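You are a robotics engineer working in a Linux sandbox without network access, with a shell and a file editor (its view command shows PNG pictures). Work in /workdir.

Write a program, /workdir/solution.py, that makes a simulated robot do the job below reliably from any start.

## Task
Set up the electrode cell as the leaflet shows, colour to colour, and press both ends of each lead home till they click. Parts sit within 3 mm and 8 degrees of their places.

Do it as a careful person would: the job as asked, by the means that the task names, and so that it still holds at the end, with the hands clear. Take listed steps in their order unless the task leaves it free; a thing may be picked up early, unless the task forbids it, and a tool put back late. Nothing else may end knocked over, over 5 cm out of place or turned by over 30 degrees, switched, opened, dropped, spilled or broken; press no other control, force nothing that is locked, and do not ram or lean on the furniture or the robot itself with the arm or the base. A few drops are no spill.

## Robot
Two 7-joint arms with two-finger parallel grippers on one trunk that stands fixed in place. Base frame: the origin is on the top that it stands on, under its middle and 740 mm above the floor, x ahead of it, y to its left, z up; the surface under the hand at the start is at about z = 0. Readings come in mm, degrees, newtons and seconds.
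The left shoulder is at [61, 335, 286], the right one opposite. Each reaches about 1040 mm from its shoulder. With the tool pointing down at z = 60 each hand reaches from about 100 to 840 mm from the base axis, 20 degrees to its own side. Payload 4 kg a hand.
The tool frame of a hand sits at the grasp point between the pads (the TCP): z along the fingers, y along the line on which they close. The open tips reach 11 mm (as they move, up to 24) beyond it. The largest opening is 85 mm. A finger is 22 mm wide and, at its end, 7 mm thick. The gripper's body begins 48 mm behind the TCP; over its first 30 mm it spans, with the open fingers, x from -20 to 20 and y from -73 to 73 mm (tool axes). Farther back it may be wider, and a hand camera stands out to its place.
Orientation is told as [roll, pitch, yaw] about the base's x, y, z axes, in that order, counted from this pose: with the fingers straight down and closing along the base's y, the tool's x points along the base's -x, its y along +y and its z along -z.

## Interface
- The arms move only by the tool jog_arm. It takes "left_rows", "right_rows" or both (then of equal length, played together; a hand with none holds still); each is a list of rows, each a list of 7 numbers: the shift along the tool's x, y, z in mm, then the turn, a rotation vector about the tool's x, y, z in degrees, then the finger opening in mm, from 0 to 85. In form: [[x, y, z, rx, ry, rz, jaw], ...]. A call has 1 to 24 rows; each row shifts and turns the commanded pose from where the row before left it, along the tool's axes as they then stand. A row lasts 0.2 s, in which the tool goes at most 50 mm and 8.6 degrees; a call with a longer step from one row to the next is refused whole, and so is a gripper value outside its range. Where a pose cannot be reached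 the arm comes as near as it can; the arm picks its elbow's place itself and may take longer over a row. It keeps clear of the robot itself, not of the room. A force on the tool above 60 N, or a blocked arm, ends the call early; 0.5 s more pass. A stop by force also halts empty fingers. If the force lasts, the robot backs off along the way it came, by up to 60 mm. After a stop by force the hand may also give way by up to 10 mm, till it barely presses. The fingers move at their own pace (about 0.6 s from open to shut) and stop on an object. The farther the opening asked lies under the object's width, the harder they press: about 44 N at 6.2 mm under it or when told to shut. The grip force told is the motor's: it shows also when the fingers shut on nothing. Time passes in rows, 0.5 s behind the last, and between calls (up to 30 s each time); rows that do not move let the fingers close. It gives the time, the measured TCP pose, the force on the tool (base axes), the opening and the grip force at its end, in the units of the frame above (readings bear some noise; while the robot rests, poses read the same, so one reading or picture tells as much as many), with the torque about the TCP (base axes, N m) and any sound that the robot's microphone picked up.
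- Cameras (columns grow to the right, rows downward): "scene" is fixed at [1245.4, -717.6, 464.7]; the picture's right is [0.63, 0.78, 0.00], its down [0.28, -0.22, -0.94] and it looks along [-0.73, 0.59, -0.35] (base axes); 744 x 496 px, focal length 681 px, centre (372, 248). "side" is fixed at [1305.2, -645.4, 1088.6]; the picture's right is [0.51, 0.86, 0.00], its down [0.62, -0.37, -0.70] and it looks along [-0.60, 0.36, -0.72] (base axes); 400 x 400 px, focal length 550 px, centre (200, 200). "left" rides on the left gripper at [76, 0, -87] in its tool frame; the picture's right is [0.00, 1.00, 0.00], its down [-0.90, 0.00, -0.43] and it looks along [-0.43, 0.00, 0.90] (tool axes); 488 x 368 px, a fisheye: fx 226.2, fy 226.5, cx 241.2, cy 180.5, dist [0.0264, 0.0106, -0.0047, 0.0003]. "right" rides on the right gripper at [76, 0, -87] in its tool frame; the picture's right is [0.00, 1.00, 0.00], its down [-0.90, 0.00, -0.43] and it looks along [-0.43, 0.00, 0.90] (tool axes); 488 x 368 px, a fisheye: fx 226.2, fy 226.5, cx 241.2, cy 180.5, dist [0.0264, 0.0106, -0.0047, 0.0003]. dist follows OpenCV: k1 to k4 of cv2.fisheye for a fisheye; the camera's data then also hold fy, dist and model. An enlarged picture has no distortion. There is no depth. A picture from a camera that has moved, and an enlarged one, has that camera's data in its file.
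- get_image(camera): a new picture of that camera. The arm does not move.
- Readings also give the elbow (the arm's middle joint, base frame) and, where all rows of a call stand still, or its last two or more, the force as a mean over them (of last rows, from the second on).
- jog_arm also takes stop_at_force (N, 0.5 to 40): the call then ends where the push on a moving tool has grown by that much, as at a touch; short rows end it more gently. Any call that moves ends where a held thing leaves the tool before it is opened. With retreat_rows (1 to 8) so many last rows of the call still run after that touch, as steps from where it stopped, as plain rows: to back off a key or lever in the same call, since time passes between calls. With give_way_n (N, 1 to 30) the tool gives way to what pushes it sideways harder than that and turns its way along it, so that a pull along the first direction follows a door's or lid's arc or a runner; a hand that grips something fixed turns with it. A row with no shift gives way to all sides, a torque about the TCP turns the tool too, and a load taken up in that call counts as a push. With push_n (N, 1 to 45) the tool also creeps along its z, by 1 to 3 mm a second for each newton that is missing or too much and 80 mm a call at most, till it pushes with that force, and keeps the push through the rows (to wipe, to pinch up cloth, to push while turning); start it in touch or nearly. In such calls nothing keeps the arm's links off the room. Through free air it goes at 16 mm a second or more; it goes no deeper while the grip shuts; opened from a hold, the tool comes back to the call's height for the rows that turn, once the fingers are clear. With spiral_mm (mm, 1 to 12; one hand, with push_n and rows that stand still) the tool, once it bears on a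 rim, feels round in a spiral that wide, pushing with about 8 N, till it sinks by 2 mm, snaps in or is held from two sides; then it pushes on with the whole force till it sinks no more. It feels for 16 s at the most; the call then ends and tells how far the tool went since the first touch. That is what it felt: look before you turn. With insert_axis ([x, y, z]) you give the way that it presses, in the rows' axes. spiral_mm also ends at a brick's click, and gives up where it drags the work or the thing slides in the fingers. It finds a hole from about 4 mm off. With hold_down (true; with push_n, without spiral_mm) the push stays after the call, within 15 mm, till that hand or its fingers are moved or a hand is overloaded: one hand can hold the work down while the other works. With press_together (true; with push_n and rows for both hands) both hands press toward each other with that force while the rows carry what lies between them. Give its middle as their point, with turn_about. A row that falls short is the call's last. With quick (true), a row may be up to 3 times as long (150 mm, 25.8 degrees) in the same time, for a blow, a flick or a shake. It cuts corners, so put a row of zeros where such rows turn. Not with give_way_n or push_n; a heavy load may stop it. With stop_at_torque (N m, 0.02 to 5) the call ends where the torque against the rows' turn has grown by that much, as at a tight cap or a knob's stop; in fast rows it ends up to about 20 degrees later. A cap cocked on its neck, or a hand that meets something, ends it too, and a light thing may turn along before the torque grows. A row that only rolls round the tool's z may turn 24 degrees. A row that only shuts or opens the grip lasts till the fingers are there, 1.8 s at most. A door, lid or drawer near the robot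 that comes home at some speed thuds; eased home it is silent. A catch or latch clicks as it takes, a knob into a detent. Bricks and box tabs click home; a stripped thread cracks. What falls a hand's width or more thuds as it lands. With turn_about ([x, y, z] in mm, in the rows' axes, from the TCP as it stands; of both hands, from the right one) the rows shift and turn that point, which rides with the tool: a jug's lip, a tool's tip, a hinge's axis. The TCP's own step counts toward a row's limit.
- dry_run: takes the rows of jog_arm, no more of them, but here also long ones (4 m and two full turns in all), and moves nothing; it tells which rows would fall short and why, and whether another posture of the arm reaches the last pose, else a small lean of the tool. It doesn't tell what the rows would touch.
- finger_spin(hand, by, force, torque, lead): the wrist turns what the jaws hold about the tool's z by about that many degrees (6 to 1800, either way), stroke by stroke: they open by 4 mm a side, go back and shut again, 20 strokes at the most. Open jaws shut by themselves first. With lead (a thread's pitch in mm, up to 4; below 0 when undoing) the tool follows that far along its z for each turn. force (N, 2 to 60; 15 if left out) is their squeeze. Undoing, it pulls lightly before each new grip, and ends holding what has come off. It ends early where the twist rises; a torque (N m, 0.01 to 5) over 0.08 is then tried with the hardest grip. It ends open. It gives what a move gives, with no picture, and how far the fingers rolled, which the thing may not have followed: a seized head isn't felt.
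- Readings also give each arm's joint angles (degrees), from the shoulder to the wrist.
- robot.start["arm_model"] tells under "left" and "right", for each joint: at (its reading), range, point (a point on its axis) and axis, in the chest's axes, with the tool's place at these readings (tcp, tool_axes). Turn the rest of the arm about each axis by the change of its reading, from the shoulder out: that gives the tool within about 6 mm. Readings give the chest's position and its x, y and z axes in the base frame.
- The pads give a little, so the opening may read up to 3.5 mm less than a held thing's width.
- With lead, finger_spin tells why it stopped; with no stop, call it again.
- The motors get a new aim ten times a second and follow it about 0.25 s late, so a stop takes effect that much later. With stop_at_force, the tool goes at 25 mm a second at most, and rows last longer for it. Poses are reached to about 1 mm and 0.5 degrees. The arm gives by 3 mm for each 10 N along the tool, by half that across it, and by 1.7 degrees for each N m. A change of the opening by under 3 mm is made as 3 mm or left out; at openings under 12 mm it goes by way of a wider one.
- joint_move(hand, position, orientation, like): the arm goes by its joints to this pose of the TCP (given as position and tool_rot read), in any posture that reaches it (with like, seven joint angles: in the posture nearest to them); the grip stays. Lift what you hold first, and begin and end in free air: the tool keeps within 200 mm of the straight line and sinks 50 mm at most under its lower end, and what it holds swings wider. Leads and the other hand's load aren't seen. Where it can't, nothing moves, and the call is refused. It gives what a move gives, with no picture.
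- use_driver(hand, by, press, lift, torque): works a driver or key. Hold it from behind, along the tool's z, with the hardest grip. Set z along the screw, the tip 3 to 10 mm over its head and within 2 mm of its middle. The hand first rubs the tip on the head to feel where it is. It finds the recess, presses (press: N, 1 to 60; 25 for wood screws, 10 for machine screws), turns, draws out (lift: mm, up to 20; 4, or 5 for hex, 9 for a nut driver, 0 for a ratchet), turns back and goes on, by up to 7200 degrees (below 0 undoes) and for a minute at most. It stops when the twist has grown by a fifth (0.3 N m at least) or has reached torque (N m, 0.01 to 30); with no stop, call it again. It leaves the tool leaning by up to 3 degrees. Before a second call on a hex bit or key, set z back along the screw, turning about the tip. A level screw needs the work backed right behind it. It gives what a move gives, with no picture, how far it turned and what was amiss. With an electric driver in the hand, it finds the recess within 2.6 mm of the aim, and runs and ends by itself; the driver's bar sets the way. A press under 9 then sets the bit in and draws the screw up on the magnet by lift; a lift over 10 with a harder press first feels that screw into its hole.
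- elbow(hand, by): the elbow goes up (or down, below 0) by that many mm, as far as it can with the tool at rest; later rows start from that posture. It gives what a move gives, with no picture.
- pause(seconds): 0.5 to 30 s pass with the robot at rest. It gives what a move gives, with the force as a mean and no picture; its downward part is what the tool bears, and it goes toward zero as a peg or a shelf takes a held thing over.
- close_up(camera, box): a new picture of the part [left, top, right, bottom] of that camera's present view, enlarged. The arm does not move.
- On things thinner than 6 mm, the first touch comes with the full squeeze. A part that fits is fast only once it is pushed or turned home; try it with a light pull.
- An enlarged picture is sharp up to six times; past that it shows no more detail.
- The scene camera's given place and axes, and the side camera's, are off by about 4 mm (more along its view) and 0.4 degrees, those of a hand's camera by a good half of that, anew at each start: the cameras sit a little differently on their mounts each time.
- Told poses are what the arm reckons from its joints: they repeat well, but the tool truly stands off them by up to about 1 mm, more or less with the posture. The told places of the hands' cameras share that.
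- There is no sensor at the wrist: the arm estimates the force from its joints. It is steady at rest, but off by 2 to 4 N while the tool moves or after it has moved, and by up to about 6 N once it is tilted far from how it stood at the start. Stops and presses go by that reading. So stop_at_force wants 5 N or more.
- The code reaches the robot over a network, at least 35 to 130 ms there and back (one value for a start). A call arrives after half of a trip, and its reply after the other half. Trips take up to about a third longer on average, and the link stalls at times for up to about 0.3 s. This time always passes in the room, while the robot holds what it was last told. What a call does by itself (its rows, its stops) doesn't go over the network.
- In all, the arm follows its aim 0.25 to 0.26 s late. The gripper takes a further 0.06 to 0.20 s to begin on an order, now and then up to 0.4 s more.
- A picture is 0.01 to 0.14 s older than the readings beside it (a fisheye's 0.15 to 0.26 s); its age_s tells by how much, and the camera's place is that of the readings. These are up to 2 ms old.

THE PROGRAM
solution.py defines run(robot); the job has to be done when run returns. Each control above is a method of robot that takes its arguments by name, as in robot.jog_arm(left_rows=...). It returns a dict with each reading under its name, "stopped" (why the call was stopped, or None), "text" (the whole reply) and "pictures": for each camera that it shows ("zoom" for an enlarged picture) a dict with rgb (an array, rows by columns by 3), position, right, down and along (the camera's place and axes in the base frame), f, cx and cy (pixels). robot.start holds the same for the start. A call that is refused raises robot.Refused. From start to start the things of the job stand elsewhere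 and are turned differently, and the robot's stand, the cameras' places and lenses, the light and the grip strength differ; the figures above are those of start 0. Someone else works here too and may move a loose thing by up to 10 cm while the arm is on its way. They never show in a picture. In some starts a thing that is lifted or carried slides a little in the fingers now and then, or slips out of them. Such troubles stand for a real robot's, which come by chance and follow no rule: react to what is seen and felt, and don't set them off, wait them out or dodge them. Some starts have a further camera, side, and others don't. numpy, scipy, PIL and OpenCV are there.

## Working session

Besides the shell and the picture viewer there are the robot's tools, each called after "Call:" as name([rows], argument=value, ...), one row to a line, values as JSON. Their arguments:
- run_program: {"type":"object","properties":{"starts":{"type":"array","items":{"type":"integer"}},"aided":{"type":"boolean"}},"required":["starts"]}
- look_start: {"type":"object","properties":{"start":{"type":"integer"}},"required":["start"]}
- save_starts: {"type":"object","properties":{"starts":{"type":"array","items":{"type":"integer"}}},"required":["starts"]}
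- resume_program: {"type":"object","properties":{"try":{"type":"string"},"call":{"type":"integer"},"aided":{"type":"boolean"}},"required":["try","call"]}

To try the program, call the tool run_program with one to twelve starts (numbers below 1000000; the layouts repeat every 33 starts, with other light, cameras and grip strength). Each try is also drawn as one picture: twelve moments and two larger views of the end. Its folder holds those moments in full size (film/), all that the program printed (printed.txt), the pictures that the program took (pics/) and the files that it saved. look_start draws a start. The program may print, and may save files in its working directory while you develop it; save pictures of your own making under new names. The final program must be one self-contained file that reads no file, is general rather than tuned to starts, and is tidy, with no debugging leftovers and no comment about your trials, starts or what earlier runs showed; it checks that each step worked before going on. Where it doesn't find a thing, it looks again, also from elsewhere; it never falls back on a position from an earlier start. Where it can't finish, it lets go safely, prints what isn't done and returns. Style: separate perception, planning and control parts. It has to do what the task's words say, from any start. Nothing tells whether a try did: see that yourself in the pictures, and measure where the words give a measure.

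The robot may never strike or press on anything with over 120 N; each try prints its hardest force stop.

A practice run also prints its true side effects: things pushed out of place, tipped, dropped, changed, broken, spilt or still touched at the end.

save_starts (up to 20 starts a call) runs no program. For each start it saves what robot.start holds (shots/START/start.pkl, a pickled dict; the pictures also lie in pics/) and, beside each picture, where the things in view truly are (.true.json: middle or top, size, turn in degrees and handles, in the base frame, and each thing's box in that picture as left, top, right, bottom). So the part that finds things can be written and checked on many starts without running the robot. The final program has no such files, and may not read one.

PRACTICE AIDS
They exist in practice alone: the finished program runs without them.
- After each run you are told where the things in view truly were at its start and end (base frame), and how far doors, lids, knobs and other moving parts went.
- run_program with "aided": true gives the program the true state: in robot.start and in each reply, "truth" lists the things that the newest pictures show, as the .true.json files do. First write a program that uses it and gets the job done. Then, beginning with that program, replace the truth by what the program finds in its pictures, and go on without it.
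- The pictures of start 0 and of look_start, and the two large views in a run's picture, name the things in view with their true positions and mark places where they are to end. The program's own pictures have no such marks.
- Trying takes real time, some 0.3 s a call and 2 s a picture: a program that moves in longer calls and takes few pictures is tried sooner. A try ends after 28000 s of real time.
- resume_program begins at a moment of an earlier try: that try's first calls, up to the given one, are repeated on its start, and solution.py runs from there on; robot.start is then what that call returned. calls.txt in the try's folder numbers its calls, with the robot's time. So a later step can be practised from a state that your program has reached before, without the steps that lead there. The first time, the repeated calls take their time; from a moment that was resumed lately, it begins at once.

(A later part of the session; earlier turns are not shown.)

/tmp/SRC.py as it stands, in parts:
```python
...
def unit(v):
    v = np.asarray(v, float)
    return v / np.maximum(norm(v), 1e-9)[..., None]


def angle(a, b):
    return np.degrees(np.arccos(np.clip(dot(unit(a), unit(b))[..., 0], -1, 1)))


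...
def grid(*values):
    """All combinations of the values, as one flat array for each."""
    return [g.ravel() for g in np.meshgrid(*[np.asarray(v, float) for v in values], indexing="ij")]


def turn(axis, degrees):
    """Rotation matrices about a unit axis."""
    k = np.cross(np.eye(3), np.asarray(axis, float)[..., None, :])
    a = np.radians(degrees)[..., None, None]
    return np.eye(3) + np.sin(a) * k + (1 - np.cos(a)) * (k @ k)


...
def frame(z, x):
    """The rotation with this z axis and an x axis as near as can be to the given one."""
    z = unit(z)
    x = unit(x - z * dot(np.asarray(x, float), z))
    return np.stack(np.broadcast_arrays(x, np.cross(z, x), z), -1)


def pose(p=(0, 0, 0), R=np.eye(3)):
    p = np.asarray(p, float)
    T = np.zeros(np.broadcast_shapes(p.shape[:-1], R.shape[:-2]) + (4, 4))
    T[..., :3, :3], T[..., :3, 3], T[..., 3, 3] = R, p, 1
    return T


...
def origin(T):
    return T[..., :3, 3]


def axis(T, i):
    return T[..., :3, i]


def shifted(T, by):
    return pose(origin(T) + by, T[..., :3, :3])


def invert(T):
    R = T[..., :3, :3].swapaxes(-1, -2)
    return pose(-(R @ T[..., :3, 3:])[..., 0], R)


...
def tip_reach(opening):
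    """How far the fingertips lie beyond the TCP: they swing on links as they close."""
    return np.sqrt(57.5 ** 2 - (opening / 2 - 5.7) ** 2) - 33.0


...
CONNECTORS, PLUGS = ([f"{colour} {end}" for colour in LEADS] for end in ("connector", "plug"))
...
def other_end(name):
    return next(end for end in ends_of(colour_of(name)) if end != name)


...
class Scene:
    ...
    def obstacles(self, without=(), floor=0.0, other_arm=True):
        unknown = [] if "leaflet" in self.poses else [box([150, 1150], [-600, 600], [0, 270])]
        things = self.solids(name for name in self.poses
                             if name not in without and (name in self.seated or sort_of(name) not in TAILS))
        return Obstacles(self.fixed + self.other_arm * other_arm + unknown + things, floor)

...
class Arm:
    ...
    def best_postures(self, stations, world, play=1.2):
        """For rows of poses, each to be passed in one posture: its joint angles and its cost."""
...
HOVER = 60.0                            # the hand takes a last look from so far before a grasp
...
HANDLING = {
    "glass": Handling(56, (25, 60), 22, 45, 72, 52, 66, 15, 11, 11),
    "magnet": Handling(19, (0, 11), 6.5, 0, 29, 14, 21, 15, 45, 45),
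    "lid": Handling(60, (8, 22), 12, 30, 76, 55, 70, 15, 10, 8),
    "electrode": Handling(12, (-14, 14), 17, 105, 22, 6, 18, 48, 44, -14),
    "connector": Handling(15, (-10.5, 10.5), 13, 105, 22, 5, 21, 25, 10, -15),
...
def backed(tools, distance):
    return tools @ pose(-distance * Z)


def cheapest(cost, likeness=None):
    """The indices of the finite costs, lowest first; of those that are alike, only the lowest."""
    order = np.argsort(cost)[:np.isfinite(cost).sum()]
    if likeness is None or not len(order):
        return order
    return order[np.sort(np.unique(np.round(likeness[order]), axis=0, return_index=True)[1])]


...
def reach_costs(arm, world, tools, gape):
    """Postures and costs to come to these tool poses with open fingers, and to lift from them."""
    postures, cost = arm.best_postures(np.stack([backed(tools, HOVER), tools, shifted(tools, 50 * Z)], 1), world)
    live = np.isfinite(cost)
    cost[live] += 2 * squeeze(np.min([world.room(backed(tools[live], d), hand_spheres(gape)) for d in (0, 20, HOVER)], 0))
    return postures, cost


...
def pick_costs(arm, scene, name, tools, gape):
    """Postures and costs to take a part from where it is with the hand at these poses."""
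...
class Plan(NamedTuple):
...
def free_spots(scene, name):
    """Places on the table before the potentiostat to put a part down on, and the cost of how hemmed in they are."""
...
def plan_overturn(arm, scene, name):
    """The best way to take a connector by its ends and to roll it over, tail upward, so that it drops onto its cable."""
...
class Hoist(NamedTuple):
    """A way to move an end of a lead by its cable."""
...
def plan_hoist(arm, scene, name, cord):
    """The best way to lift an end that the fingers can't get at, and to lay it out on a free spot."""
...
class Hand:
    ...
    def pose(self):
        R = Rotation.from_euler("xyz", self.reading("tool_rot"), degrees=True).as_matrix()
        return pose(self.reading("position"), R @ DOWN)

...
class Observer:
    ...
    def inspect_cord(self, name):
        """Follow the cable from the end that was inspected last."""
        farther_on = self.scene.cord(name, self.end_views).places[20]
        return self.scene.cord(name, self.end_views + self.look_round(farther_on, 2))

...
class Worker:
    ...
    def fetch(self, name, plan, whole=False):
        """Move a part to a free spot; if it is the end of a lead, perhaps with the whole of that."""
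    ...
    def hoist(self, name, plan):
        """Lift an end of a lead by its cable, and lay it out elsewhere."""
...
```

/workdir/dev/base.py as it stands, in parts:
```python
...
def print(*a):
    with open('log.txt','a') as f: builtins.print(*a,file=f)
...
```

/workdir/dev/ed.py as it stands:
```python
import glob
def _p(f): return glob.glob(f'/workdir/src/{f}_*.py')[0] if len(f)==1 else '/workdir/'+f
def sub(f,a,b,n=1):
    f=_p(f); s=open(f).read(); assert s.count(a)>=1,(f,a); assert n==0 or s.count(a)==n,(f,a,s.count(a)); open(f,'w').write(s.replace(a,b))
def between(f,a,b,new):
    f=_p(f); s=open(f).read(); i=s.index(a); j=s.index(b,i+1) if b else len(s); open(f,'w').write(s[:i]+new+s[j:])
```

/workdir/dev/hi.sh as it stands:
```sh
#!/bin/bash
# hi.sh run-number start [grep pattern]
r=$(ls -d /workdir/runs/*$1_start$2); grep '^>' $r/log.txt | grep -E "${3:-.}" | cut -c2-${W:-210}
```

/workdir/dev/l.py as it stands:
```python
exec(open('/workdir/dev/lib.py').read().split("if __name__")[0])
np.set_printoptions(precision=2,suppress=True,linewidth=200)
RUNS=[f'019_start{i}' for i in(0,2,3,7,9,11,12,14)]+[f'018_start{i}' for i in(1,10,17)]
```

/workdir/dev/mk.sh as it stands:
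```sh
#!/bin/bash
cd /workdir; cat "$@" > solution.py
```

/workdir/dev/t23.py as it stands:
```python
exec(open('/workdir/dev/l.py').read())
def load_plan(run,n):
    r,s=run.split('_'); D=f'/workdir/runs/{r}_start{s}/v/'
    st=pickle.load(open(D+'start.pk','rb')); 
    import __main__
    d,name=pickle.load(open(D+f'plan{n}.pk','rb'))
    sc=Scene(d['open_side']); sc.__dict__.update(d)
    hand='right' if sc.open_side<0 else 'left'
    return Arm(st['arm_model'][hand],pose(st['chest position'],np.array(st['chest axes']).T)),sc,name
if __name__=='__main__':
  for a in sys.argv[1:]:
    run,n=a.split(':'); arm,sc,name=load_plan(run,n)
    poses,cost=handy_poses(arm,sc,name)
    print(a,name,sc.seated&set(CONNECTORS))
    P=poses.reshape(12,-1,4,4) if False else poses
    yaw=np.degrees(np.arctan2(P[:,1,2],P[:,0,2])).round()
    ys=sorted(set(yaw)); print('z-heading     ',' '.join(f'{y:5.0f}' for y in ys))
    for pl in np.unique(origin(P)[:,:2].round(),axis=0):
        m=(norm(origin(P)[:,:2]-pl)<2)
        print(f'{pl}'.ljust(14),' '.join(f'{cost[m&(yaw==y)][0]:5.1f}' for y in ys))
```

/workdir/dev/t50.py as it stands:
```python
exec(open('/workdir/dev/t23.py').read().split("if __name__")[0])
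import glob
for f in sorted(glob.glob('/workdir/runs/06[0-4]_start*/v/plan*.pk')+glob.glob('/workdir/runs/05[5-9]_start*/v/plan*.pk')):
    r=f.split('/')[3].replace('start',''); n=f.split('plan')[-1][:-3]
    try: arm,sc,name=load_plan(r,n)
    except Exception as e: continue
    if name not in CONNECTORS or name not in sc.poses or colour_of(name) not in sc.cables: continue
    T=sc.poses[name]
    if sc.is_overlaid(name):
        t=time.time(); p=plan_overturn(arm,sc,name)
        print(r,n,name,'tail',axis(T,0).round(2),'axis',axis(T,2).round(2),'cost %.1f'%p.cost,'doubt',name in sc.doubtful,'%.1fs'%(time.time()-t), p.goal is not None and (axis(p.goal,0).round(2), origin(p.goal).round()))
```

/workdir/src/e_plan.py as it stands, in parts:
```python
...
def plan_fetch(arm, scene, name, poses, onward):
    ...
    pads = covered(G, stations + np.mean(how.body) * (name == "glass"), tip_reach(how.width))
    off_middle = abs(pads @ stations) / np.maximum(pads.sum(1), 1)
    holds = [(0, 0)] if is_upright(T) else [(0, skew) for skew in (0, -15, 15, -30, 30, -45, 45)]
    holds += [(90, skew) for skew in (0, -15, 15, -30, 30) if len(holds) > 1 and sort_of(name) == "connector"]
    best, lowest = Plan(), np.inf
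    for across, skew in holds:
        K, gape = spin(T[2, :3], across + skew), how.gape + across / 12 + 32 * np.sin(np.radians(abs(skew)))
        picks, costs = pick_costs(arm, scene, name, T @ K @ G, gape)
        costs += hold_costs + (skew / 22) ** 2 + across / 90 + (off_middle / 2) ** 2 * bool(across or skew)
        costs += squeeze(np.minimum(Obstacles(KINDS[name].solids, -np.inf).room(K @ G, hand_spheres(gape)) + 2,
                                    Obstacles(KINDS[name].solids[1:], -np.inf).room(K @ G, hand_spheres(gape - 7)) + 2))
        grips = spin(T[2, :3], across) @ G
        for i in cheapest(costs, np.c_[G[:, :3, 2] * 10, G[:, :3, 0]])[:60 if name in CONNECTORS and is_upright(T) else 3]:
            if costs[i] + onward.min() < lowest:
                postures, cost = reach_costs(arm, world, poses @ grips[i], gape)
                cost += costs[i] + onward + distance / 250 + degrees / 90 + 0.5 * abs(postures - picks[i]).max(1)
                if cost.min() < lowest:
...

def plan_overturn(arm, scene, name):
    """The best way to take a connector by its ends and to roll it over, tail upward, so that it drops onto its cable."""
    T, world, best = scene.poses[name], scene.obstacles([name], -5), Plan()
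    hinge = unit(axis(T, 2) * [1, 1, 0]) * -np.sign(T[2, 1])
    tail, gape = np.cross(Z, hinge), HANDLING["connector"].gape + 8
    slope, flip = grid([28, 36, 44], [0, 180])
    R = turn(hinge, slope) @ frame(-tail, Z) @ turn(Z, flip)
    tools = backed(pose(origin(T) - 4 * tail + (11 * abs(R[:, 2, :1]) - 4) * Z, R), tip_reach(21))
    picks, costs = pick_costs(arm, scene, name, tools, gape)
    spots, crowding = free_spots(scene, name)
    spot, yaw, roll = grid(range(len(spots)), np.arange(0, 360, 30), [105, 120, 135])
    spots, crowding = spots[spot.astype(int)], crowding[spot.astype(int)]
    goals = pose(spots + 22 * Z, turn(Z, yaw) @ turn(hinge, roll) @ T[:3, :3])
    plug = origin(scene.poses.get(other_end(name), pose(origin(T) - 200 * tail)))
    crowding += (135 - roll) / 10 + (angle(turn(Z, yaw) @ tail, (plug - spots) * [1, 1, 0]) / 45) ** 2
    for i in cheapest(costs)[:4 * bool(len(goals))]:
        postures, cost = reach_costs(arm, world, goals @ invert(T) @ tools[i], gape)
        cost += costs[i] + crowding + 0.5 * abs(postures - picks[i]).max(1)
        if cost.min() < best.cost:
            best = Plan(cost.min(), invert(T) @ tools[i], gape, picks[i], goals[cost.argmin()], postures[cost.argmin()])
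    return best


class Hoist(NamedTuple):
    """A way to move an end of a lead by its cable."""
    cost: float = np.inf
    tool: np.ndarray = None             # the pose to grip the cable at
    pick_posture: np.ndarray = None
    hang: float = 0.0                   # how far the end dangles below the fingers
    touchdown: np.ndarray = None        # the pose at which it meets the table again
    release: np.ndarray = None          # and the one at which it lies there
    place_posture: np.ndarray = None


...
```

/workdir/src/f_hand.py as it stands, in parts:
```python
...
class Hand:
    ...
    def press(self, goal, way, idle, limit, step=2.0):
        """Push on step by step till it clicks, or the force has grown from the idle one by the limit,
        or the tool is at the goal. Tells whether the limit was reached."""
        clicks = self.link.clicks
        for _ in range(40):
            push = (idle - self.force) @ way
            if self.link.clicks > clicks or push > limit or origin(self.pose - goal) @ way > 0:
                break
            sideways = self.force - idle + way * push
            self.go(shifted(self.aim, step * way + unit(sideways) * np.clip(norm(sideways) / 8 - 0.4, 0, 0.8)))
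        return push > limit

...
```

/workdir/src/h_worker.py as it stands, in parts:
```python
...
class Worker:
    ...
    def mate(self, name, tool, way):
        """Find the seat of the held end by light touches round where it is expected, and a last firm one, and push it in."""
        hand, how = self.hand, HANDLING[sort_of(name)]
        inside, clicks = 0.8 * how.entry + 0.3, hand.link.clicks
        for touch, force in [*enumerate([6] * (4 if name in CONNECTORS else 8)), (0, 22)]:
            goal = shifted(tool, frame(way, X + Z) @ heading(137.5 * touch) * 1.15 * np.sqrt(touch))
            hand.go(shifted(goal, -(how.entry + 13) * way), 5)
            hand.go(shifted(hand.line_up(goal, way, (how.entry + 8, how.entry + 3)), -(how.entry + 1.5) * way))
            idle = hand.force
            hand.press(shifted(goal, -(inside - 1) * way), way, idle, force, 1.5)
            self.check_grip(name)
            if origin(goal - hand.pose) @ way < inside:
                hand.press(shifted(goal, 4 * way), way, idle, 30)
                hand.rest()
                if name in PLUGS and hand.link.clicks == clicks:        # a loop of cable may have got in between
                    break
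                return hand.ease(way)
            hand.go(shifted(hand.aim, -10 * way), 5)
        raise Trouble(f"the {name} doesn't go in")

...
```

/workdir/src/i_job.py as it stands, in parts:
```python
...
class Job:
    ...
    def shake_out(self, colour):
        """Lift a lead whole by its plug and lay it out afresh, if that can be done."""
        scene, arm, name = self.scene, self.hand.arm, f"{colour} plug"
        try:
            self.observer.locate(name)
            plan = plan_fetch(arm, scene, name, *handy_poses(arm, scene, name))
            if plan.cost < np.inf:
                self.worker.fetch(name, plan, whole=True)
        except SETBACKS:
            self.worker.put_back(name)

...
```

```bash
cd /workdir && python3 - <<'EOF'
exec(open('/workdir/dev/ed.py').read())
sub('e','* -np.sign(T[2, 1])','* np.sign(T[2, 1])')
EOF
dev/mk.sh src/*.py dev/dbg.py >/dev/null; cat dev/lib.py | head -20; python3 dev/t50.py | cut -c1-170
```

```text
import pickle,glob,sys,time,os
def src(*names):
    return ''.join(open(f).read() for f in sorted(glob.glob('/workdir/src/*.py')) if not names or os.path.basename(f)[0] in names)
open('/tmp/SRC.py','w').write(src()); exec(compile(src(),'/tmp/SRC.py','exec'))
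from PIL import Image
CAST={}; CORR={}
def raw(f):
    d=pickle.load(open(f,'rb')); p=d['pic']; p['rgb']=np.ascontiguousarray(cv2.imdecode(p['png'],1)[...,::-1]); return d
def loadv(f,correction=None):
    d=raw(f); p=d['pic']; run=f.split('/')[-3]
    if 'cast' not in d:
        if run not in CAST: CAST[run]=colour_cast(raw(sorted(glob.glob(os.path.dirname(f)+'/*_tile.pkl'))[1])['pic']['rgb'])
        d['cast']=CAST[run]
    v=View(p,d['tool']@(CORR.get(run,d['correction']) if correction is None else correction)@invert(d['tool']),d['cast']); v.rgb=p['rgb']; v.tool=d['tool']; v.opening=d['opening']
    v.truth=d['truth']; v.hand=d['hand']; v.name=os.path.basename(f)[:-4]; v.file=f; v.clock=d['clock']
    return v
def views(run,tag='',correction=None): return [loadv(f,correction) for f in sorted(glob.glob(f'/workdir/runs/{run}/v/v*_{tag}*.pkl'))]
def tile(ims,cols,scale=1,out='/tmp/v.png',names=None):
    ims=[(np.clip(i,0,1)*255).astype(np.uint8) if i.dtype!=np.uint8 else i for i in ims]
    ims=[np.dstack([i]*3) if i.ndim==2 else i for i in ims]
055_82 645 red connector tail [-0.66  0.63 -0.41] axis [-0.62 -0.77 -0.16] cost inf doubt False 0.0s False
055_82 673 red connector tail [-0.46  0.75 -0.47] axis [-0.74 -0.62 -0.27] cost 10.2 doubt False 0.9s (array([0.2 , 0.17, 0.96]), array([ 460., -333.,   22.]))
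055_86 1006 red connector tail [ 0.88 -0.11  0.47] axis [ 0.16  0.98 -0.08] cost inf doubt False 0.0s False
055_86 1034 red connector tail [ 0.88 -0.2   0.44] axis [0.18 0.98 0.1 ] cost inf doubt False 0.0s False
055_86 663 red connector tail [ 0.94 -0.11  0.31] axis [0.11 0.99 0.03] cost inf doubt False 0.0s False
055_86 693 red connector tail [ 0.94 -0.14  0.31] axis [ 0.16  0.99 -0.03] cost inf doubt False 0.0s False
055_86 747 red connector tail [ 0.91 -0.24  0.33] axis [0.25 0.97 0.01] cost inf doubt False 0.0s False
055_86 774 red connector tail [ 0.89 -0.46  0.07] axis [ 0.46  0.87 -0.16] cost inf doubt False 0.0s False
055_86 803 red connector tail [ 0.88 -0.33  0.34] axis [0.33 0.94 0.05] cost inf doubt False 0.0s False
055_86 830 red connector tail [ 0.89 -0.31  0.33] axis [0.31 0.95 0.06] cost inf doubt False 0.0s False
055_86 857 red connector tail [ 0.88 -0.36  0.32] axis [ 0.43  0.88 -0.18] cost inf doubt False 0.0s False
055_86 884 red connector tail [ 0.91 -0.41  0.07] axis [ 0.41  0.91 -0.06] cost inf doubt False 0.0s False
055_86 914 red connector tail [ 0.9  -0.38  0.2 ] axis [0.38 0.92 0.04] cost inf doubt False 0.0s False
055_86 947 red connector tail [0.9  0.4  0.14] axis [-0.18  0.66 -0.73] cost inf doubt False 0.0s False
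060_115 1141 red connector tail [ 0.95  0.09 -0.3 ] axis [ 0.1  -1.   -0.01] cost inf doubt False 0.0s False
060_115 1174 red connector tail [ 0.88  0.11 -0.45] axis [ 0.16 -0.98  0.07] cost inf doubt False 0.0s False
060_115 1203 red connector tail [ 0.9   0.08 -0.43] axis [ 0.13 -0.99  0.07] cost inf doubt False 0.0s False
060_115 1288 red connector tail [-0.14 -0.92 -0.36] axis [-0.99  0.09  0.15] cost 9.3 doubt False 0.9s (array([0.06, 0.1 , 0.99]), array([ 463., -297.,   22.]))
060_115 1321 red connector tail [ 0.14 -0.93 -0.34] axis [-0.99 -0.14  0.  ] cost 11.0 doubt False 0.4s (array([0.03, 0.08, 1.  ]), array([ 463., -297.,   22.]))
060_115 1351 red connector tail [ 0.1  -0.98 -0.19] axis [-0.97 -0.13  0.19] cost 11.2 doubt False 0.4s (array([ 0.01, -0.08,  1.  ]), array([ 463., -297.,   22.]))
060_115 1380 red connector tail [ 0.59 -0.73 -0.34] axis [-0.79 -0.61 -0.05] cost inf doubt False 0.0s False
060_115 786 green connector tail [-0.46 -0.8  -0.39] axis [-0.87  0.49  0.  ] cost 13.8 doubt False 0.8s (array([-0.  ,  0.13,  0.99]), array([ 343., -333.,   22.]))
060_115 880 red connector tail [ 0.6  -0.79 -0.13] axis [-0.79 -0.61  0.07] cost 12.9 doubt False 0.4s (array([-0.1 , -0.09,  0.99]), array([ 643., -331.,   22.]))
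060_115 918 red connector tail [ 0.73 -0.63 -0.26] axis [-0.62 -0.77  0.13] cost inf doubt False 0.0s False
060_116 519 red connector tail [-0.73 -0.68  0.03] axis [-0.68  0.73 -0.05] cost 19.5 doubt False 0.9s (array([-0.21, -0.19,  0.96]), array([ 641., -258.,   22.]))
060_125 444 blue connector tail [-0.16  0.96  0.24] axis [-0.99 -0.16 -0.01] cost 10.3 doubt False 0.8s (array([-0.17, -0.45,  0.88]), array([ 458., -298.,   22.]))
060_126 891 red connector tail [ 0.82 -0.43 -0.38] axis [-0.44 -0.89  0.06] cost inf doubt False 0.0s False
060_130 419 green connector tail [-0.95 -0.03 -0.31] axis [ 0.02 -1.    0.05] cost inf doubt False 0.0s False
060_130 447 green connector tail [-0.91 -0.32 -0.25] axis [ 0.32 -0.95  0.03] cost inf doubt False 0.0s False
060_130 475 green connector tail [-0.93  0.31 -0.21] axis [-0.32 -0.94  0.05] cost inf doubt False 0.0s False
060_130 504 green connector tail [-0.97  0.08  0.22] axis [-0.07 -1.    0.06] cost inf doubt False 0.0s False
060_130 531 green connector tail [0.05 0.99 0.11] axis [-1.    0.05  0.02] cost 11.0 doubt False 0.4s (array([-0.32, -0.17,  0.93]), array([ 641., -333.,   22.]))
060_130 748 green connector tail [ 0.38  0.91 -0.16] axis [-0.81  0.24 -0.54] cost inf doubt False 0.0s False
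```

```bash
cd /workdir && python3 - <<'EOF'
exec(open('/workdir/dev/ed.py').read())
between('e','def plan_overturn','class Hoist','''def plan_overturn(arm, scene, name):
    """The best way to take a connector by its ends, from one side, and to roll it over so that it drops onto its cable."""
    T, world, best = scene.poses[name], scene.obstacles([name], -5), Plan()
    (spots, crowding), gape = free_spots(scene, name), HANDLING["connector"].gape + 8
    spot, yaw, roll = grid(range(len(spots)), np.arange(0, 360, 30), [105, 120, 135])
    spots, crowding = spots[spot.astype(int)], crowding[spot.astype(int)]
    plug = origin(scene.poses.get(other_end(name), T @ pose(-200 * X)))
    crowding += (angle(turn(Z, yaw) @ (axis(T, 0) * [1, 1, 0]), (plug - spots) * [1, 1, 0]) / 45) ** 2
    slope, flip = grid([28, 36, 44], [0, 180])
    for hinge in unit(axis(T, 2) * [1, 1, 0]) * [[1], [-1]]:
        side = np.cross(Z, hinge)
        R = turn(hinge, slope) @ frame(-side, Z) @ turn(Z, flip)
        tools = backed(pose(origin(T) - 4 * side + (11 * abs(R[:, 2, :1]) - 4) * Z, R), tip_reach(21))
        picks, costs = pick_costs(arm, scene, name, tools, gape)
        goals = pose(spots + 22 * Z, turn(Z, yaw) @ turn(hinge, roll) @ T[:3, :3])
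        for i in cheapest(costs)[:3 * bool(len(goals))]:
            postures, cost = reach_costs(arm, world, goals @ invert(T) @ tools[i], gape)
            cost += costs[i] + crowding + 8 * (1 + goals[:, 2, 1] * np.sign(T[2, 1])) + 0.5 * abs(postures - picks[i]).max(1)
            if cost.min() < best.cost:
                best = Plan(cost.min(), invert(T) @ tools[i], gape, picks[i], goals[cost.argmin()], postures[cost.argmin()])
    return best


''')
sub('e','costs += hold_costs + (skew / 22) ** 2 +','costs += hold_costs + (skew / (13 if scene.wedged else 22)) ** 2 +')
sub('i','''        """Lift a lead whole by its plug and lay it out afresh, if that can be done."""''','''        """Lift a lead whole by its plug and lay it out afresh; if the plug lies badly for that, move it by its cable."""''')
sub('i','''            if plan.cost < np.inf:
                self.worker.fetch(name, plan, whole=True)''','''            hoist = plan_hoist(arm, scene, name, self.observer.inspect_cord(name)) if plan.cost > 7 else Hoist()
            if hoist.cost < plan.cost + 4:
                self.worker.hoist(name, hoist)
            elif plan.cost < np.inf:
                self.worker.fetch(name, plan, whole=True)''')
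sub('f','''        """Push on step by step till it clicks, or the force has grown from the idle one by the limit,
        or the tool is at the goal. Tells whether the limit was reached."""
        clicks = self.link.clicks
''','''        """Push on step by step till it clicks, or the force has grown from the idle one by the limit, or the tool
        is at the goal, or the load slips. Tells whether the limit was reached."""
        clicks, narrowest = self.link.clicks, self.opening - 1.5
''')
sub('f','''push > limit or origin(self.pose - goal) @ way > 0:''','''push > limit or origin(self.pose - goal) @ way > 0 or self.opening < narrowest:''')
sub('h','''                if name in PLUGS and hand.link.clicks == clicks:        # a loop of cable may have got in between
                    break
''','''                if hand.link.clicks == clicks and (name in PLUGS or (idle - hand.force) @ way < 6):
                    break                                 # a loop of cable has got in between, or it has slipped past
''')
EOF
python3 dev/t50.py | cut -c1-170; cat dev/res.py; cat dev/dbg.py
```

```text
055_82 645 red connector tail [-0.66  0.63 -0.41] axis [-0.62 -0.77 -0.16] cost 8.7 doubt False 0.7s (array([ 0.57,  0.29, -0.77]), array([ 700., -257.,   22.]))
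055_82 673 red connector tail [-0.46  0.75 -0.47] axis [-0.74 -0.62 -0.27] cost 8.0 doubt False 1.3s (array([ 0.44,  0.54, -0.72]), array([ 700., -257.,   22.]))
055_86 1006 red connector tail [ 0.88 -0.11  0.47] axis [ 0.16  0.98 -0.08] cost 16.4 doubt False 0.4s (array([-0.2 ,  0.11, -0.97]), array([ 751., -333.,   22.]))
055_86 1034 red connector tail [ 0.88 -0.2   0.44] axis [0.18 0.98 0.1 ] cost 75.3 doubt False 0.5s (array([-0.16, -0.11, -0.98]), array([ 751., -258.,   22.]))
055_86 663 red connector tail [ 0.94 -0.11  0.31] axis [0.11 0.99 0.03] cost inf doubt False 0.1s False
055_86 693 red connector tail [ 0.94 -0.14  0.31] axis [ 0.16  0.99 -0.03] cost inf doubt False 0.0s False
055_86 747 red connector tail [ 0.91 -0.24  0.33] axis [0.25 0.97 0.01] cost inf doubt False 0.1s False
055_86 774 red connector tail [ 0.89 -0.46  0.07] axis [ 0.46  0.87 -0.16] cost inf doubt False 0.0s False
055_86 803 red connector tail [ 0.88 -0.33  0.34] axis [0.33 0.94 0.05] cost inf doubt False 0.0s False
055_86 830 red connector tail [ 0.89 -0.31  0.33] axis [0.31 0.95 0.06] cost inf doubt False 0.0s False
055_86 857 red connector tail [ 0.88 -0.36  0.32] axis [ 0.43  0.88 -0.18] cost inf doubt False 0.0s False
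055_86 884 red connector tail [ 0.91 -0.41  0.07] axis [ 0.41  0.91 -0.06] cost inf doubt False 0.0s False
055_86 914 red connector tail [ 0.9  -0.38  0.2 ] axis [0.38 0.92 0.04] cost inf doubt False 0.1s False
055_86 947 red connector tail [0.9  0.4  0.14] axis [-0.18  0.66 -0.73] cost 89.2 doubt False 0.5s (array([ 0.08, -0.17, -0.98]), array([ 751., -298.,   22.]))
060_115 1141 red connector tail [ 0.95  0.09 -0.3 ] axis [ 0.1  -1.   -0.01] cost inf doubt False 0.0s False
060_115 1174 red connector tail [ 0.88  0.11 -0.45] axis [ 0.16 -0.98  0.07] cost inf doubt False 0.0s False
060_115 1203 red connector tail [ 0.9   0.08 -0.43] axis [ 0.13 -0.99  0.07] cost inf doubt False 0.0s False
060_115 1288 red connector tail [-0.14 -0.92 -0.36] axis [-0.99  0.09  0.15] cost 15.2 doubt False 0.7s (array([0.06, 0.1 , 0.99]), array([ 463., -297.,   22.]))
060_115 1321 red connector tail [ 0.14 -0.93 -0.34] axis [-0.99 -0.14  0.  ] cost 16.7 doubt False 0.4s (array([0.03, 0.08, 1.  ]), array([ 463., -297.,   22.]))
060_115 1351 red connector tail [ 0.1  -0.98 -0.19] axis [-0.97 -0.13  0.19] cost 15.7 doubt False 0.5s (array([ 0.01, -0.08,  1.  ]), array([ 463., -297.,   22.]))
060_115 1380 red connector tail [ 0.59 -0.73 -0.34] axis [-0.79 -0.61 -0.05] cost inf doubt False 0.3s False
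060_115 786 green connector tail [-0.46 -0.8  -0.39] axis [-0.87  0.49  0.  ] cost 19.8 doubt False 0.7s (array([-0.  ,  0.13,  0.99]), array([ 343., -333.,   22.]))
060_115 880 red connector tail [ 0.6  -0.79 -0.13] axis [-0.79 -0.61  0.07] cost 12.0 doubt False 0.9s (array([ 0.14,  0.36, -0.92]), array([ 703., -296.,   22.]))
060_115 918 red connector tail [ 0.73 -0.63 -0.26] axis [-0.62 -0.77  0.13] cost 12.9 doubt False 0.5s (array([ 0.04,  0.5 , -0.87]), array([ 703., -296.,   22.]))
060_116 519 red connector tail [-0.73 -0.68  0.03] axis [-0.68  0.73 -0.05] cost 22.2 doubt False 0.7s (array([-0.21, -0.19,  0.96]), array([ 641., -258.,   22.]))
060_125 444 blue connector tail [-0.16  0.96  0.24] axis [-0.99 -0.16 -0.01] cost 11.5 doubt False 1.8s (array([-0.17, -0.45,  0.88]), array([ 458., -298.,   22.]))
060_126 891 red connector tail [ 0.82 -0.43 -0.38] axis [-0.44 -0.89  0.06] cost inf doubt False 0.0s False
060_130 419 green connector tail [-0.95 -0.03 -0.31] axis [ 0.02 -1.    0.05] cost inf doubt False 0.0s False
060_130 447 green connector tail [-0.91 -0.32 -0.25] axis [ 0.32 -0.95  0.03] cost inf doubt False 0.0s False
060_130 475 green connector tail [-0.93  0.31 -0.21] axis [-0.32 -0.94  0.05] cost inf doubt False 0.0s False
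060_130 504 green connector tail [-0.97  0.08  0.22] axis [-0.07 -1.    0.06] cost inf doubt False 0.0s False
060_130 531 green connector tail [0.05 0.99 0.11] axis [-1.    0.05  0.02] cost 12.0 doubt False 0.9s (array([-0.15,  0.01, -0.99]), array([ 341., -259.,   22.]))
060_130 748 green connector tail [ 0.38  0.91 -0.16] axis [-0.81  0.24 -0.54] cost 12.1 doubt False 0.6s (array([-0.42,  0.02, -0.91]), array([ 341., -259.,   22.]))
# res.py RUN_START DUMPNUMBER script.py : solution.py that goes on from the state of that dump; script defines go(job)
import sys,glob,pickle,base64,numpy as np,subprocess
r,n,script=sys.argv[1:4]; run=glob.glob('/workdir/runs/*'+r.replace('_','_start'))[0]; st=int(r.split('_')[1])
d=pickle.load(open(glob.glob(f'{run}/v/v{int(n):04d}_*.pkl')[0],'rb')); d.pop('pic')
try: s=pickle.load(open(f'{run}/v/start.pk','rb'))
except FileNotFoundError:
    s=pickle.load(open(f'/workdir/shots/{st}/start.pkl','rb'))
s={k:s[k] for k in('arm_model','chest position','chest axes','pictures')}
for p in s['pictures'].values(): p['rgb']=p['rgb'].shape if hasattr(p['rgb'],'shape') else p['rgb']
blob=base64.b64encode(pickle.dumps((d,s,int(n)),4)).decode()
body=''.join(open(f).read() for f in sorted(glob.glob('/workdir/src/*.py'))+['/workdir/dev/dbg.py',script])
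open('/workdir/solution.py','w').write(body+f'''
import base64
class Fake:
    def __init__(s,robot,start): s.robot,s.start=robot,start
    def __getattr__(s,k): return getattr(s.robot,k)
def _run(robot):
    globals()["T0"]=time.time(); d,s,n=pickle.loads(base64.b64decode("{blob}"))
    for p in s['pictures'].values(): p['rgb']=np.zeros(p['rgb'],np.uint8)
    job=Job(Fake(robot,{{**robot.start,**robot.pause(seconds=0.5),**s}})); COUNT[0]=n+2
    job.hand.correction,job.hand.cast=d['correction'],d['cast']; S=job.scene
    S.poses.update(d['poses']); S.seated=set(d['seated'])
    for name in S.seated: S.unrack(name)
    for k,v in d.get('scene',{{}}).items(): setattr(S,k,v)
    if d.get('far') is not None: job.observer.scene_camera.correction=d['far']
    S.other_arm=job.helper.hand.solids()
    job.observer.calibrated=True; go(job)
''')


# ---- dev harness ----
import pickle, builtins, time, os, functools, traceback
np.set_printoptions(precision=1,suppress=True,linewidth=200)
def log(*a):
    with open('log.txt','a') as f: builtins.print(*a,file=f)
T0=time.time(); LIMIT=[1700,75]
TAG=['']; COUNT=[0]; TRUTH={}; CLOCK=[0]
_call=Link.call
def call(self,control,**kw):
    if COUNT[0]>LIMIT[0] or time.time()-T0>LIMIT[1]*60: raise RuntimeError('dev limit')
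    try: r=_call(self,control,**kw)
    except Trouble as e:
        log('> REFUSED',e)
        if control!='joint_move': raise RuntimeError(str(e))
        raise
    COUNT[0]+=1; CLOCK[0]=r.get('clock',CLOCK[0])
    for t in r.get('truth',[]) or []: TRUTH[t['name']]=dict(t,n=COUNT[0])
    extra=[x[:150] for x in r['text'].split('\n') if x and not x.startswith(('left_','right_','chest','clock','right joints','left joints'))] if control not in('get_image','close_up') else []
    h=kw.get('hand') or ('left' if 'left_rows' in kw else 'right')
    if control in('jog_arm','joint_move'):
        opts={k:(np.round(v,2).tolist() if k=='insert_axis' else v) for k,v in kw.items() if k not in('left_rows','right_rows','hand','position','orientation','like')}
        log(f"  #{COUNT[0]} t{r['clock']} {control[:5]} {h[0]}{len(kw.get(h+'_rows',[]))}",r[h+'_position'],np.round(r[h+'_tool_rot']).astype(int).tolist(),'F',r[h+'_force'],'o',r[h+'_opening'],opts or '',extra or '')
    return r
Link.call=call
_view=Hand.view
def view(self,picture):
    v=_view(self,picture)
    n=f"v{COUNT[0]:04d}_{TAG[0].replace(' ','-')}"
    os.makedirs('v',exist_ok=True)
    pic={k:x for k,x in picture.items() if k!='rgb'}; pic['png']=cv2.imencode('.png',picture['rgb'][...,::-1],[cv2.IMWRITE_PNG_COMPRESSION,1])[1]
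    pickle.dump(dict(pic=pic,hand=self.name,tool=self.pose,opening=self.opening,correction=self.correction,cast=self.cast,truth=dict(TRUTH),clock=CLOCK[0],
        far=WORKER[0].observer.scene_camera.correction if WORKER else None,poses=dict(SCENE[0].poses) if SCENE else {},seated=set(SCENE[0].seated) if SCENE else set(),held=getattr(WORKER[0],'held',None) if WORKER else None),open('v/'+n+'.pkl','wb'))
    return v
Hand.view=view
SCENE=[]; WORKER=[]
_ji=Job.__init__
def ji(self,robot):
    os.makedirs('v',exist_ok=True); s={k:robot.start[k] for k in('arm_model','chest position','chest axes')}
    s['pictures']={k:{**p,'rgb':p['rgb'].shape} for k,p in robot.start['pictures'].items()}; pickle.dump(s,open('v/start.pk','wb'))
    _ji(self,robot); SCENE.append(self.scene); WORKER.append(self.worker)
    pickle.dump(s,open('v/start.pk','wb'))
    for t in robot.start.get('truth',[]): TRUTH[t['name']]=dict(t,n=0)
Job.__init__=ji
def scene_pic(link,target,radius,tag,cam='scene'):
    p=link.robot.start['pictures'][cam]; v=(target-p['position'])@frame(p['along'],p['right']); c=np.array([p['cx'],p['cy']])+p['f']*v[:2]/v[2]; h=p['f']*radius/v[2]
    r=link.call('close_up',camera=cam,box=[int(x) for x in (*np.maximum(c-h,0),*np.minimum(c+h,[744,496]))])['pictures']['zoom']
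    pic={k:x for k,x in r.items() if k!='rgb'}; pic['png']=cv2.imencode('.png',r['rgb'][...,::-1])[1]; W=WORKER[0]
    pickle.dump(dict(pic=pic,hand=cam,tool=W.hand.pose,opening=W.hand.opening,correction=np.eye(4),cast=np.ones(3),truth=dict(TRUTH),clock=CLOCK[0],poses=dict(SCENE[0].poses),seated=set(SCENE[0].seated),held=W.held),open(f'v/v{COUNT[0]:04d}_{tag}.pkl','wb'))
TN={'holder':'electrode holder','glass':'glass cell','magnet':'stirring magnet','lid':'cell lid','yellow electrode':'yellow gas tube'}
def tr(name):
    t=TRUTH.get(TN.get(name,name))
    return f"true#{t['n']} {np.array(t['centre']).astype(int).tolist()} y{t['yaw']:.0f} t{t['tilt']}" if t else ''
def fmt(x):
    if isinstance(x,np.ndarray) and x.shape!=(4,4): return str(x) if x.shape==(3,) else ''
    if isinstance(x,Cord): return 'z'+str(x.places[::4,2].round().astype(int).tolist())+' e'+str(np.minimum(x.errors[::4],9).round().astype(int).tolist())
    if isinstance(x,Hoist): return f'Hoist({x.cost:.1f}'+(')' if x.tool is None else f' at {origin(x.tool)} hang {x.hang:.0f} to {origin(x.touchdown)})')
    if isinstance(x,Plan): return f"Plan({x.cost:.1f})" if x.grasp is None else f"Plan({x.cost:.1f} tilt {np.degrees(np.arctan2(x.grasp[2,0],-x.grasp[2,2])):.0f} G{origin(x.grasp)} to {fmt(x.goal)})"
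    if isinstance(x,np.ndarray) and x.shape==(4,4): return f"{origin(x)}z{np.round(axis(x,2),2).tolist()}y{np.degrees(np.arctan2(x[1,0],x[0,0])):.1f}"
    if isinstance(x,(float,np.floating)): return f"{x:.2f}"
    if isinstance(x,list): return f'[{len(x)}]'
    if isinstance(x,tuple): return ' '.join(map(fmt,x))
    return str(x)[:60]
DEPTH=[0]
def trace(owner,fn,tag=True,pose_=True,pre=False):
    f=getattr(owner,fn) if owner else globals()[fn]
    def g(*a,**k):
        name=next((x for x in a if isinstance(x,str)),''); old=TAG[0]; P=SCENE[0].poses if SCENE else {}; was=P.get(name)
        if tag: TAG[0]=f"{fn}-{name}"
        if pre: log('>'+' '*DEPTH[0]+f"#{COUNT[0]} {fn} {name} ...")
        DEPTH[0]+=1; t=time.process_time()
        try: r=f(*a,**k)
        except Trouble as e:
            log('>'+' '*(DEPTH[0]-1)+f"#{COUNT[0]} {fn} {name} TROUBLE {e}",tr(name)); raise
        except Exception as e:
            log('>'+' '*(DEPTH[0]-1)+f"#{COUNT[0]} {fn} {name} EXC {e!r}",[f'{f.name}:{f.lineno}' for f in traceback.extract_tb(e.__traceback__)][-4:]); raise
        finally: DEPTH[0]-=1; TAG[0]=old
        now=P.get(name); t=time.process_time()-t
        log('>'+' '*DEPTH[0]+f"#{COUNT[0]} {fn} {name}",'' if r is None else '= '+fmt(r),*([fmt(now),f"d{origin(now)-origin(was)}" if was is not None and now is not was else '',tr(name)] if pose_ and now is not None else []),f'cpu{t:.0f}' if t>3 else '')
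        return r
    setattr(owner,fn,g) if owner else globals().__setitem__(fn,g)
for fn in('inspect','inspect_end','inspect_cord','sight','align_scene_camera','refine','in_hand','survey','calibrate','check','find_sockets'):
    if hasattr(Observer,fn): trace(Observer,fn)
for fn in('take','insert','let_go','put_down','drag','press_home','fetch','hoist','lay_out','tether'):
    if hasattr(Worker,fn): trace(Worker,fn,pose_=fn=='let_go')
trace(Helper,'unthread',False,False)
for fn in('attempt','shake_out'):
    if hasattr(Job,fn): trace(Job,fn,pose_=False)
trace(Helper,'park',False,False); trace(Hand,'hold_down',False,False)
for fn in('plan_install','plan_overturn','plan_fetch','plan_hoist','plan_nudge','find_leaflet'):
    if fn in globals(): trace(None,fn,False,False)
_sk=Observer.sketch
def sk(self,names,*a,**k):
    _sk(self,names,*a,**k)
    for n in names: log('> sketch',n,fmt(self.scene.poses.get(n)),tr(n))
Observer.sketch=sk
_fit=fit
def fit(*a,**k):
    r=_fit(*a,**k)
    if traceback.extract_stack(limit=2)[0].name not in('best_fit','<genexpr>','<listcomp>','calibrate'): log(f'>      share {r[1]:.2f}')
    return r
_lu=Hand.line_up
def lu(self,goal,way,d):
    a=_lu(self,goal,way,d); e=origin(self.pose-goal); GOAL[0]=goal; return a
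Hand.line_up=lu
GOAL=[None]; CURVE=[]
_pr=Hand.press
def pr(self,goal,way,idle,*a):
    g=self.go; cur=[]
    def note(): F=self.force-idle; cur.append(f"{origin(goal-self.pose)@way:.1f}:{-F@way:.0f}"+(f"/{norm(F-way*(F@way)):.0f}" if norm(F-way*(F@way))>4 else '')+('!' if 'heard' in self.link.reply['text'] else ''))
    def go(*a,**k): r=g(*a,**k); note(); return r
    note(); self.go=go; e=origin(self.pose-goal)
    try: r=_pr(self,goal,way,idle,*a)
    finally: del self.go
    log('>     press',e-way*(e@way),' '.join(cur[-9:])); return r
Hand.press=pr
_sp=SceneCamera.picture
def sp(self,target,radius):
    c=self.link.close_up; got=[]; self.link.close_up=lambda *a:(got.append(c(*a)),got[0])[1]
    try: v=_sp(self,target,radius)
    finally: del self.link.close_up
    r=got[0]; pic={k:x for k,x in r.items() if k!='rgb'}; pic['png']=cv2.imencode('.png',r['rgb'][...,::-1],[cv2.IMWRITE_PNG_COMPRESSION,1])[1]; W=WORKER[0]; t=W.hand.pose
    pickle.dump(dict(pic=pic,hand='scene',tool=t,opening=W.hand.opening,correction=invert(t)@self.correction@t,cast=self.cast,truth=dict(TRUTH),clock=CLOCK[0],poses=dict(SCENE[0].poses),seated=set(SCENE[0].seated),held=W.held),open(f"v/v{COUNT[0]:04d}_far{TAG[0].replace(' ','-')}.pkl",'wb'))
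    return v
SceneCamera.picture=sp
_si=Observer.sight
def si(self,name,held,helper):
    r=_si(self,name,held,helper); t=TRUTH.get(name); h=TRUTH.get(SEATS[name][0]); P=self.hand.pose@r
    s=f">   sight moved {origin(r-held)} {gap(r,held)[1]:.0f}deg"
    if t and h and name in CONNECTORS:
        e=origin(P-self.scene.seat(name))[:2]-(np.array(t['centre'])-3.5*heading(t['yaw'])-h['centre'])[:2]; s+=f" err {e} true tilt {t['tilt']} believed {angle(axis(P,2),Z):.0f}"
    log(s); return r
Observer.sight=si
_fe=Scene.find_ends
def fe(self,*a):
    r=_fe(self,*a); log('>      ends',r,self.doubtful or '',*(['WEDGED',self.wedged] if self.wedged else []),*(['THREADED',self.threaded] if self.threaded else []),[len(x) for x in self.cables.values()]); return r
Scene.find_ends=fe
_ph=plan_install
def plan_install(arm,scene,name,_f=_ph):
    if sort_of(name) in TAILS: pickle.dump(({k:v for k,v in scene.__dict__.items() if k!='kinds'},name),open(f'v/plan{COUNT[0]}.pk','wb'))
    return _f(arm,scene,name)
_sk2=Hand.seek
def sk2(self,way):
    a=self.pose; _sk2(self,way); log(f'>     seek from {origin(GOAL[0]-a)@way:.1f} to {origin(GOAL[0]-self.pose)@way:.1f}',origin(self.pose-a))
Hand.seek=sk2
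_cal=calibrate
def calibrate(series,h):
    c=_cal(series,h); log('> calib',origin(c@CAMERA)-origin(CAMERA),np.round(rotvec(c[:3,:3]),2).tolist(),*[np.array([carry(t@c@invert(t),s) for t,s in S]).round(1).tolist() for S in series]); return c
_tv=Hand.travel
def tv(self,world,stations,posture,cruise=0.0):
    r=_tv(self,world,stations,posture,cruise)
    if not r:
        log('>     no route',self.name,origin(self.aim),origin(stations[0]))
        pickle.dump(dict(solids=world.solids,sp=self.spheres(),start=self.aim,q=self.joints,st=stations,po=posture,cruise=cruise,hand=self.name),open(f'v/route{COUNT[0]}.pk','wb'))
    return r
Hand.travel=tv
_run=run
def run(robot):
    try: _run(robot)
    except Exception as e: log('> EXC',repr(e),[f'{f.name}:{f.lineno}' for f in traceback.extract_tb(e.__traceback__)][-7:]); builtins.print('EXC',repr(e))
    log('> end cpu',round(time.process_time()),'clock',CLOCK[0])
```

```bash
cd /workdir && cat > dev/t51.py <<'EOF'
exec(open('/workdir/dev/t23.py').read().split("if __name__")[0])
for a in sys.argv[1:]:
    run,n=a.split(':'); arm,sc,name=load_plan(run,n); T=sc.poses[name]; print(a,origin(T),'pot',origin(sc.poses['potentiostat']),sc.open_side,sc.seated&set(CONNECTORS+PLUGS))
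    slope, flip = grid([28, 36, 44,52,60], [0, 180])
    for hinge in unit(axis(T, 2) * [1, 1, 0]) * [[1], [-1]]:
        side = np.cross(Z, hinge)
        R = turn(hinge, slope) @ frame(-side, Z) @ turn(Z, flip)
        tools = backed(pose(origin(T) - 4 * side + (11 * abs(R[:, 2, :1]) - 4) * Z, R), tip_reach(21))
        world=sc.obstacles([name],-5)
        print(' side',side,'pick',pick_costs(arm, sc, name, tools, 30)[1],'ik',arm.best_postures(np.stack([backed(tools, HOVER), tools, shifted(tools, 50 * Z)], 1), world)[1])
EOF
python3 dev/t51.py 060_115:1174 055_86:663 060_130:419 060_126:891 060_115:1380; dev/hi.sh 060 115 | awk '/#11[6-9][0-9]|#12[0-9][0-9]/' | cut -c1-150 | head -40
```

```text
060_115:1174 [ 580.21 -254.96    6.38] pot [ 532.06 -116.68   -0.87] -1.0 {'blue connector', 'green connector'}
 side [ 0.99  0.16 -0.  ] pick [inf inf inf inf inf inf inf inf inf inf] ik [inf inf inf inf inf inf inf inf inf inf]
 side [-0.99 -0.16  0.  ] pick [ inf  inf  inf  inf  inf  inf 3.35 4.05 2.56 3.12] ik [ inf  inf  inf  inf  inf  inf 1.65 2.35 0.85 1.41]
055_86:663 [ 681.08 -245.62    6.57] pot [ 581.01 -117.68    0.15] -1.0 {'blue connector', 'green connector'}
 side [-0.99  0.11  0.  ] pick [inf inf inf inf inf inf inf inf inf inf] ik [1.2  2.22 0.94 1.96 0.65 1.4  0.43 0.97 0.31 0.33]
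 side [ 0.99 -0.11  0.  ] pick [inf inf inf inf inf inf inf inf inf inf] ik [inf inf inf inf inf inf inf inf inf inf]
060_130:419 [ 585.76 -276.3     6.74] pot [ 529.92 -118.58   -0.65] -1.0 {'blue connector'}
 side [ 1.    0.02 -0.  ] pick [inf inf inf inf inf inf inf inf inf inf] ik [inf inf inf inf inf inf inf inf inf inf]
 side [-1.   -0.02  0.  ] pick [ inf  inf  inf  inf  inf  inf 3.23 3.91 2.49 3.04] ik [ inf  inf  inf  inf  inf  inf 1.56 2.23 0.81 1.36]
060_126:891 [ 695.69 -257.51    7.14] pot [ 530.13 -116.72   -0.46] -1.0 {'blue connector'}
 side [ 0.9  -0.45  0.  ] pick [inf inf inf inf inf inf inf inf inf inf] ik [inf inf inf inf inf inf inf inf inf inf]
 side [-0.9   0.45  0.  ] pick [inf inf inf inf inf inf inf inf inf inf] ik [ inf  inf 0.66 1.   0.4  0.57 0.41 0.36 0.23 0.23]
060_115:1380 [ 643.57 -332.33    8.16] pot [ 532.06 -116.68   -0.87] -1.0 {'blue connector', 'green connector'}
 side [ 0.61 -0.79  0.  ] pick [ inf  inf  inf  inf  inf  inf  inf  inf 2.82 2.63] ik [ inf  inf  inf  inf  inf  inf  inf  inf 2.72 2.53]
 side [-0.61  0.79  0.  ] pick [ inf  inf  inf  inf 2.15  inf 1.94 3.   0.34 0.32] ik [ inf  inf 0.87 0.71 0.55 0.31 0.34 0.26 0.24 0.22]
 #1165 check red connector = False [ 582.8 -258.4    6.8]z[0.1, -0.99, -0.01]y6.1  true#1165 [581, -255, 6] y10 t90 
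 #1174 inspect_end red connector = True [ 580.2 -255.     6.4]z[0.16, -0.98, 0.07]y7.0 d[-2.6  3.4 -0.5] true#1174 [581, -255, 6] y10 t90 
 #1174 plan_install red connector = Plan(12.1 tilt -90 G[-13.8  18.3  -0.5] to [ 467.4 -130.5  147.2]z[-0.0, -0.01, 1.0]y155.7) cpu4
 #1174 plan_fetch red connector = Plan(7.0 tilt -75 G[-9.6 18.7 -4.9] to [ 702.8 -255.7    7.5]z[-0.99, -0.16, 0.0]y-80.8) 
   #1178 refine red connector = True [ 579.7 -255.     6.4]z[0.17, -0.98, 0.07]y7.6 d[-0.5  0.   0. ] true#1178 [581, -255, 6] y10 t90 
  #1182 take red connector TROUBLE something is under the fingers true#1182 [580, -255, 6] y7 t90
 #1182 fetch red connector TROUBLE something is under the fingers true#1182 [580, -255, 6] y7 t90
#1182 attempt red connector TROUBLE something is under the fingers true#1182 [580, -255, 6] y7 t90
 #1194 check red connector = False [ 579.7 -255.     6.4]z[0.17, -0.98, 0.07]y7.6  true#1194 [580, -255, 6] y7 t90 
 #1203 inspect_end red connector = True [ 579.3 -254.9    6.2]z[0.13, -0.99, 0.07]y5.4 d[-0.4  0.1 -0.2] true#1203 [580, -255, 6] y7 t90 
 #1203 plan_install red connector = Plan(13.1 tilt 90 G[-13.2  18.7  -0.5] to [ 467.4 -130.5  147.2]z[-0.0, -0.01, 1.0]y155.7) cpu3
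 #1203 plan_fetch red connector = Plan(7.7 tilt 90 G[ -9.   19.  -16.5] to [ 523.1 -296.7    7.5]z[0.92, -0.38, 0.0]y67.4) 
   #1208 refine red connector = True [ 579.3 -254.7    6.2]z[0.13, -0.99, 0.07]y5.6 d[ 0.   0.1 -0. ] true#1208 [580, -255, 6] y7 t90 
  #1213 take red connector  
   #1222 let_go red connector  [ 523.9 -296.3    7.3]z[0.92, -0.39, 0.0]y67.3  true#1222 [534, -308, 6] y29 t90 
  #1222 put_down red connector  
 #1222 fetch red connector  
 #1231 inspect_end red connector = True [ 533.3 -309.3    6.4]z[0.48, -0.87, 0.07]y27.1 d[  9.4 -13.   -0.9] true#1231 [534, -308, 6] y29 t90 cpu4
 #1231 plan_fetch red connector = Plan(6.0 tilt -90 G[-13.   18.    9.5] to [ 703.1 -295.7    7.5]z[-1.0, 0.02, 0.0]y-90.9) 
   #1236 refine red connector = True [ 532.9 -309.2    6.4]z[0.49, -0.87, 0.07]y27.2 d[-0.4  0.1  0. ] true#1236 [534, -308, 6] y29 t90 
  #1241 take red connector  
   #1251 let_go red connector  [ 704.4 -296.1    7.8]z[-1.0, 0.02, -0.0]y-91.0  true#1251 [716, -286, 6] y-40 t90 
  #1251 put_down red connector  
 #1251 fetch red connector  
 #1260 inspect_end red connector = True [ 715.7 -283.3    6.3]z[-0.63, -0.74, 0.21]y-44.1 d[11.4 12.8 -1.4] true#1260 [716, -286, 6] y-40 t90 
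 #1260 plan_fetch red connector = Plan(8.1 tilt -75 G[ -6.2  21.4 -10.5] to [ 702.8 -255.7    7.5]z[-0.76, 0.65, 0.0]y-130.5) 
   #1265 refine red connector = True [ 716.  -284.2    6.4]z[-0.63, -0.75, 0.21]y-43.8 d[ 0.3 -0.9  0. ] true#1265 [716, -286, 6] y-40 t90 
  #1270 take red connector  
   #1279 let_go red connector  [ 702.9 -254.7    8.3]z[-0.76, 0.65, 0.0]y-130.9  true#1279 [703, -260, 6] y-96 t88 
  #1279 put_down red connector  
 #1279 fetch red connector  
 #1288 inspect_end red connector = True [ 706.4 -256.2    8.2]z[-0.99, 0.09, 0.15]y-98.5 d[ 3.5 -1.4 -0.1] true#1288 [703, -260, 6] y-96 t88 
 #1288 plan_install red connector = Plan(11.2 tilt -75 G[-7.7 19.5 -4.9] to [ 467.4 -130.5  147.2]z[-0.0, -0.01, 1.0]y-159.3) 
  #1292 refine red connector = True [ 706.5 -256.5    8.3]z[-0.99, 0.08, 0.15]y-97.8 d[ 0.1 -0.3  0. ] true#1292 [703, -260, 6] y-96 t88 
 #1296 take red connector TROUBLE something is under the fingers true#1296 [702, -260, 6] y-82 t88
#1296 attempt red connector TROUBLE something is under the fingers true#1296 [702, -260, 6] y-82 t88
```

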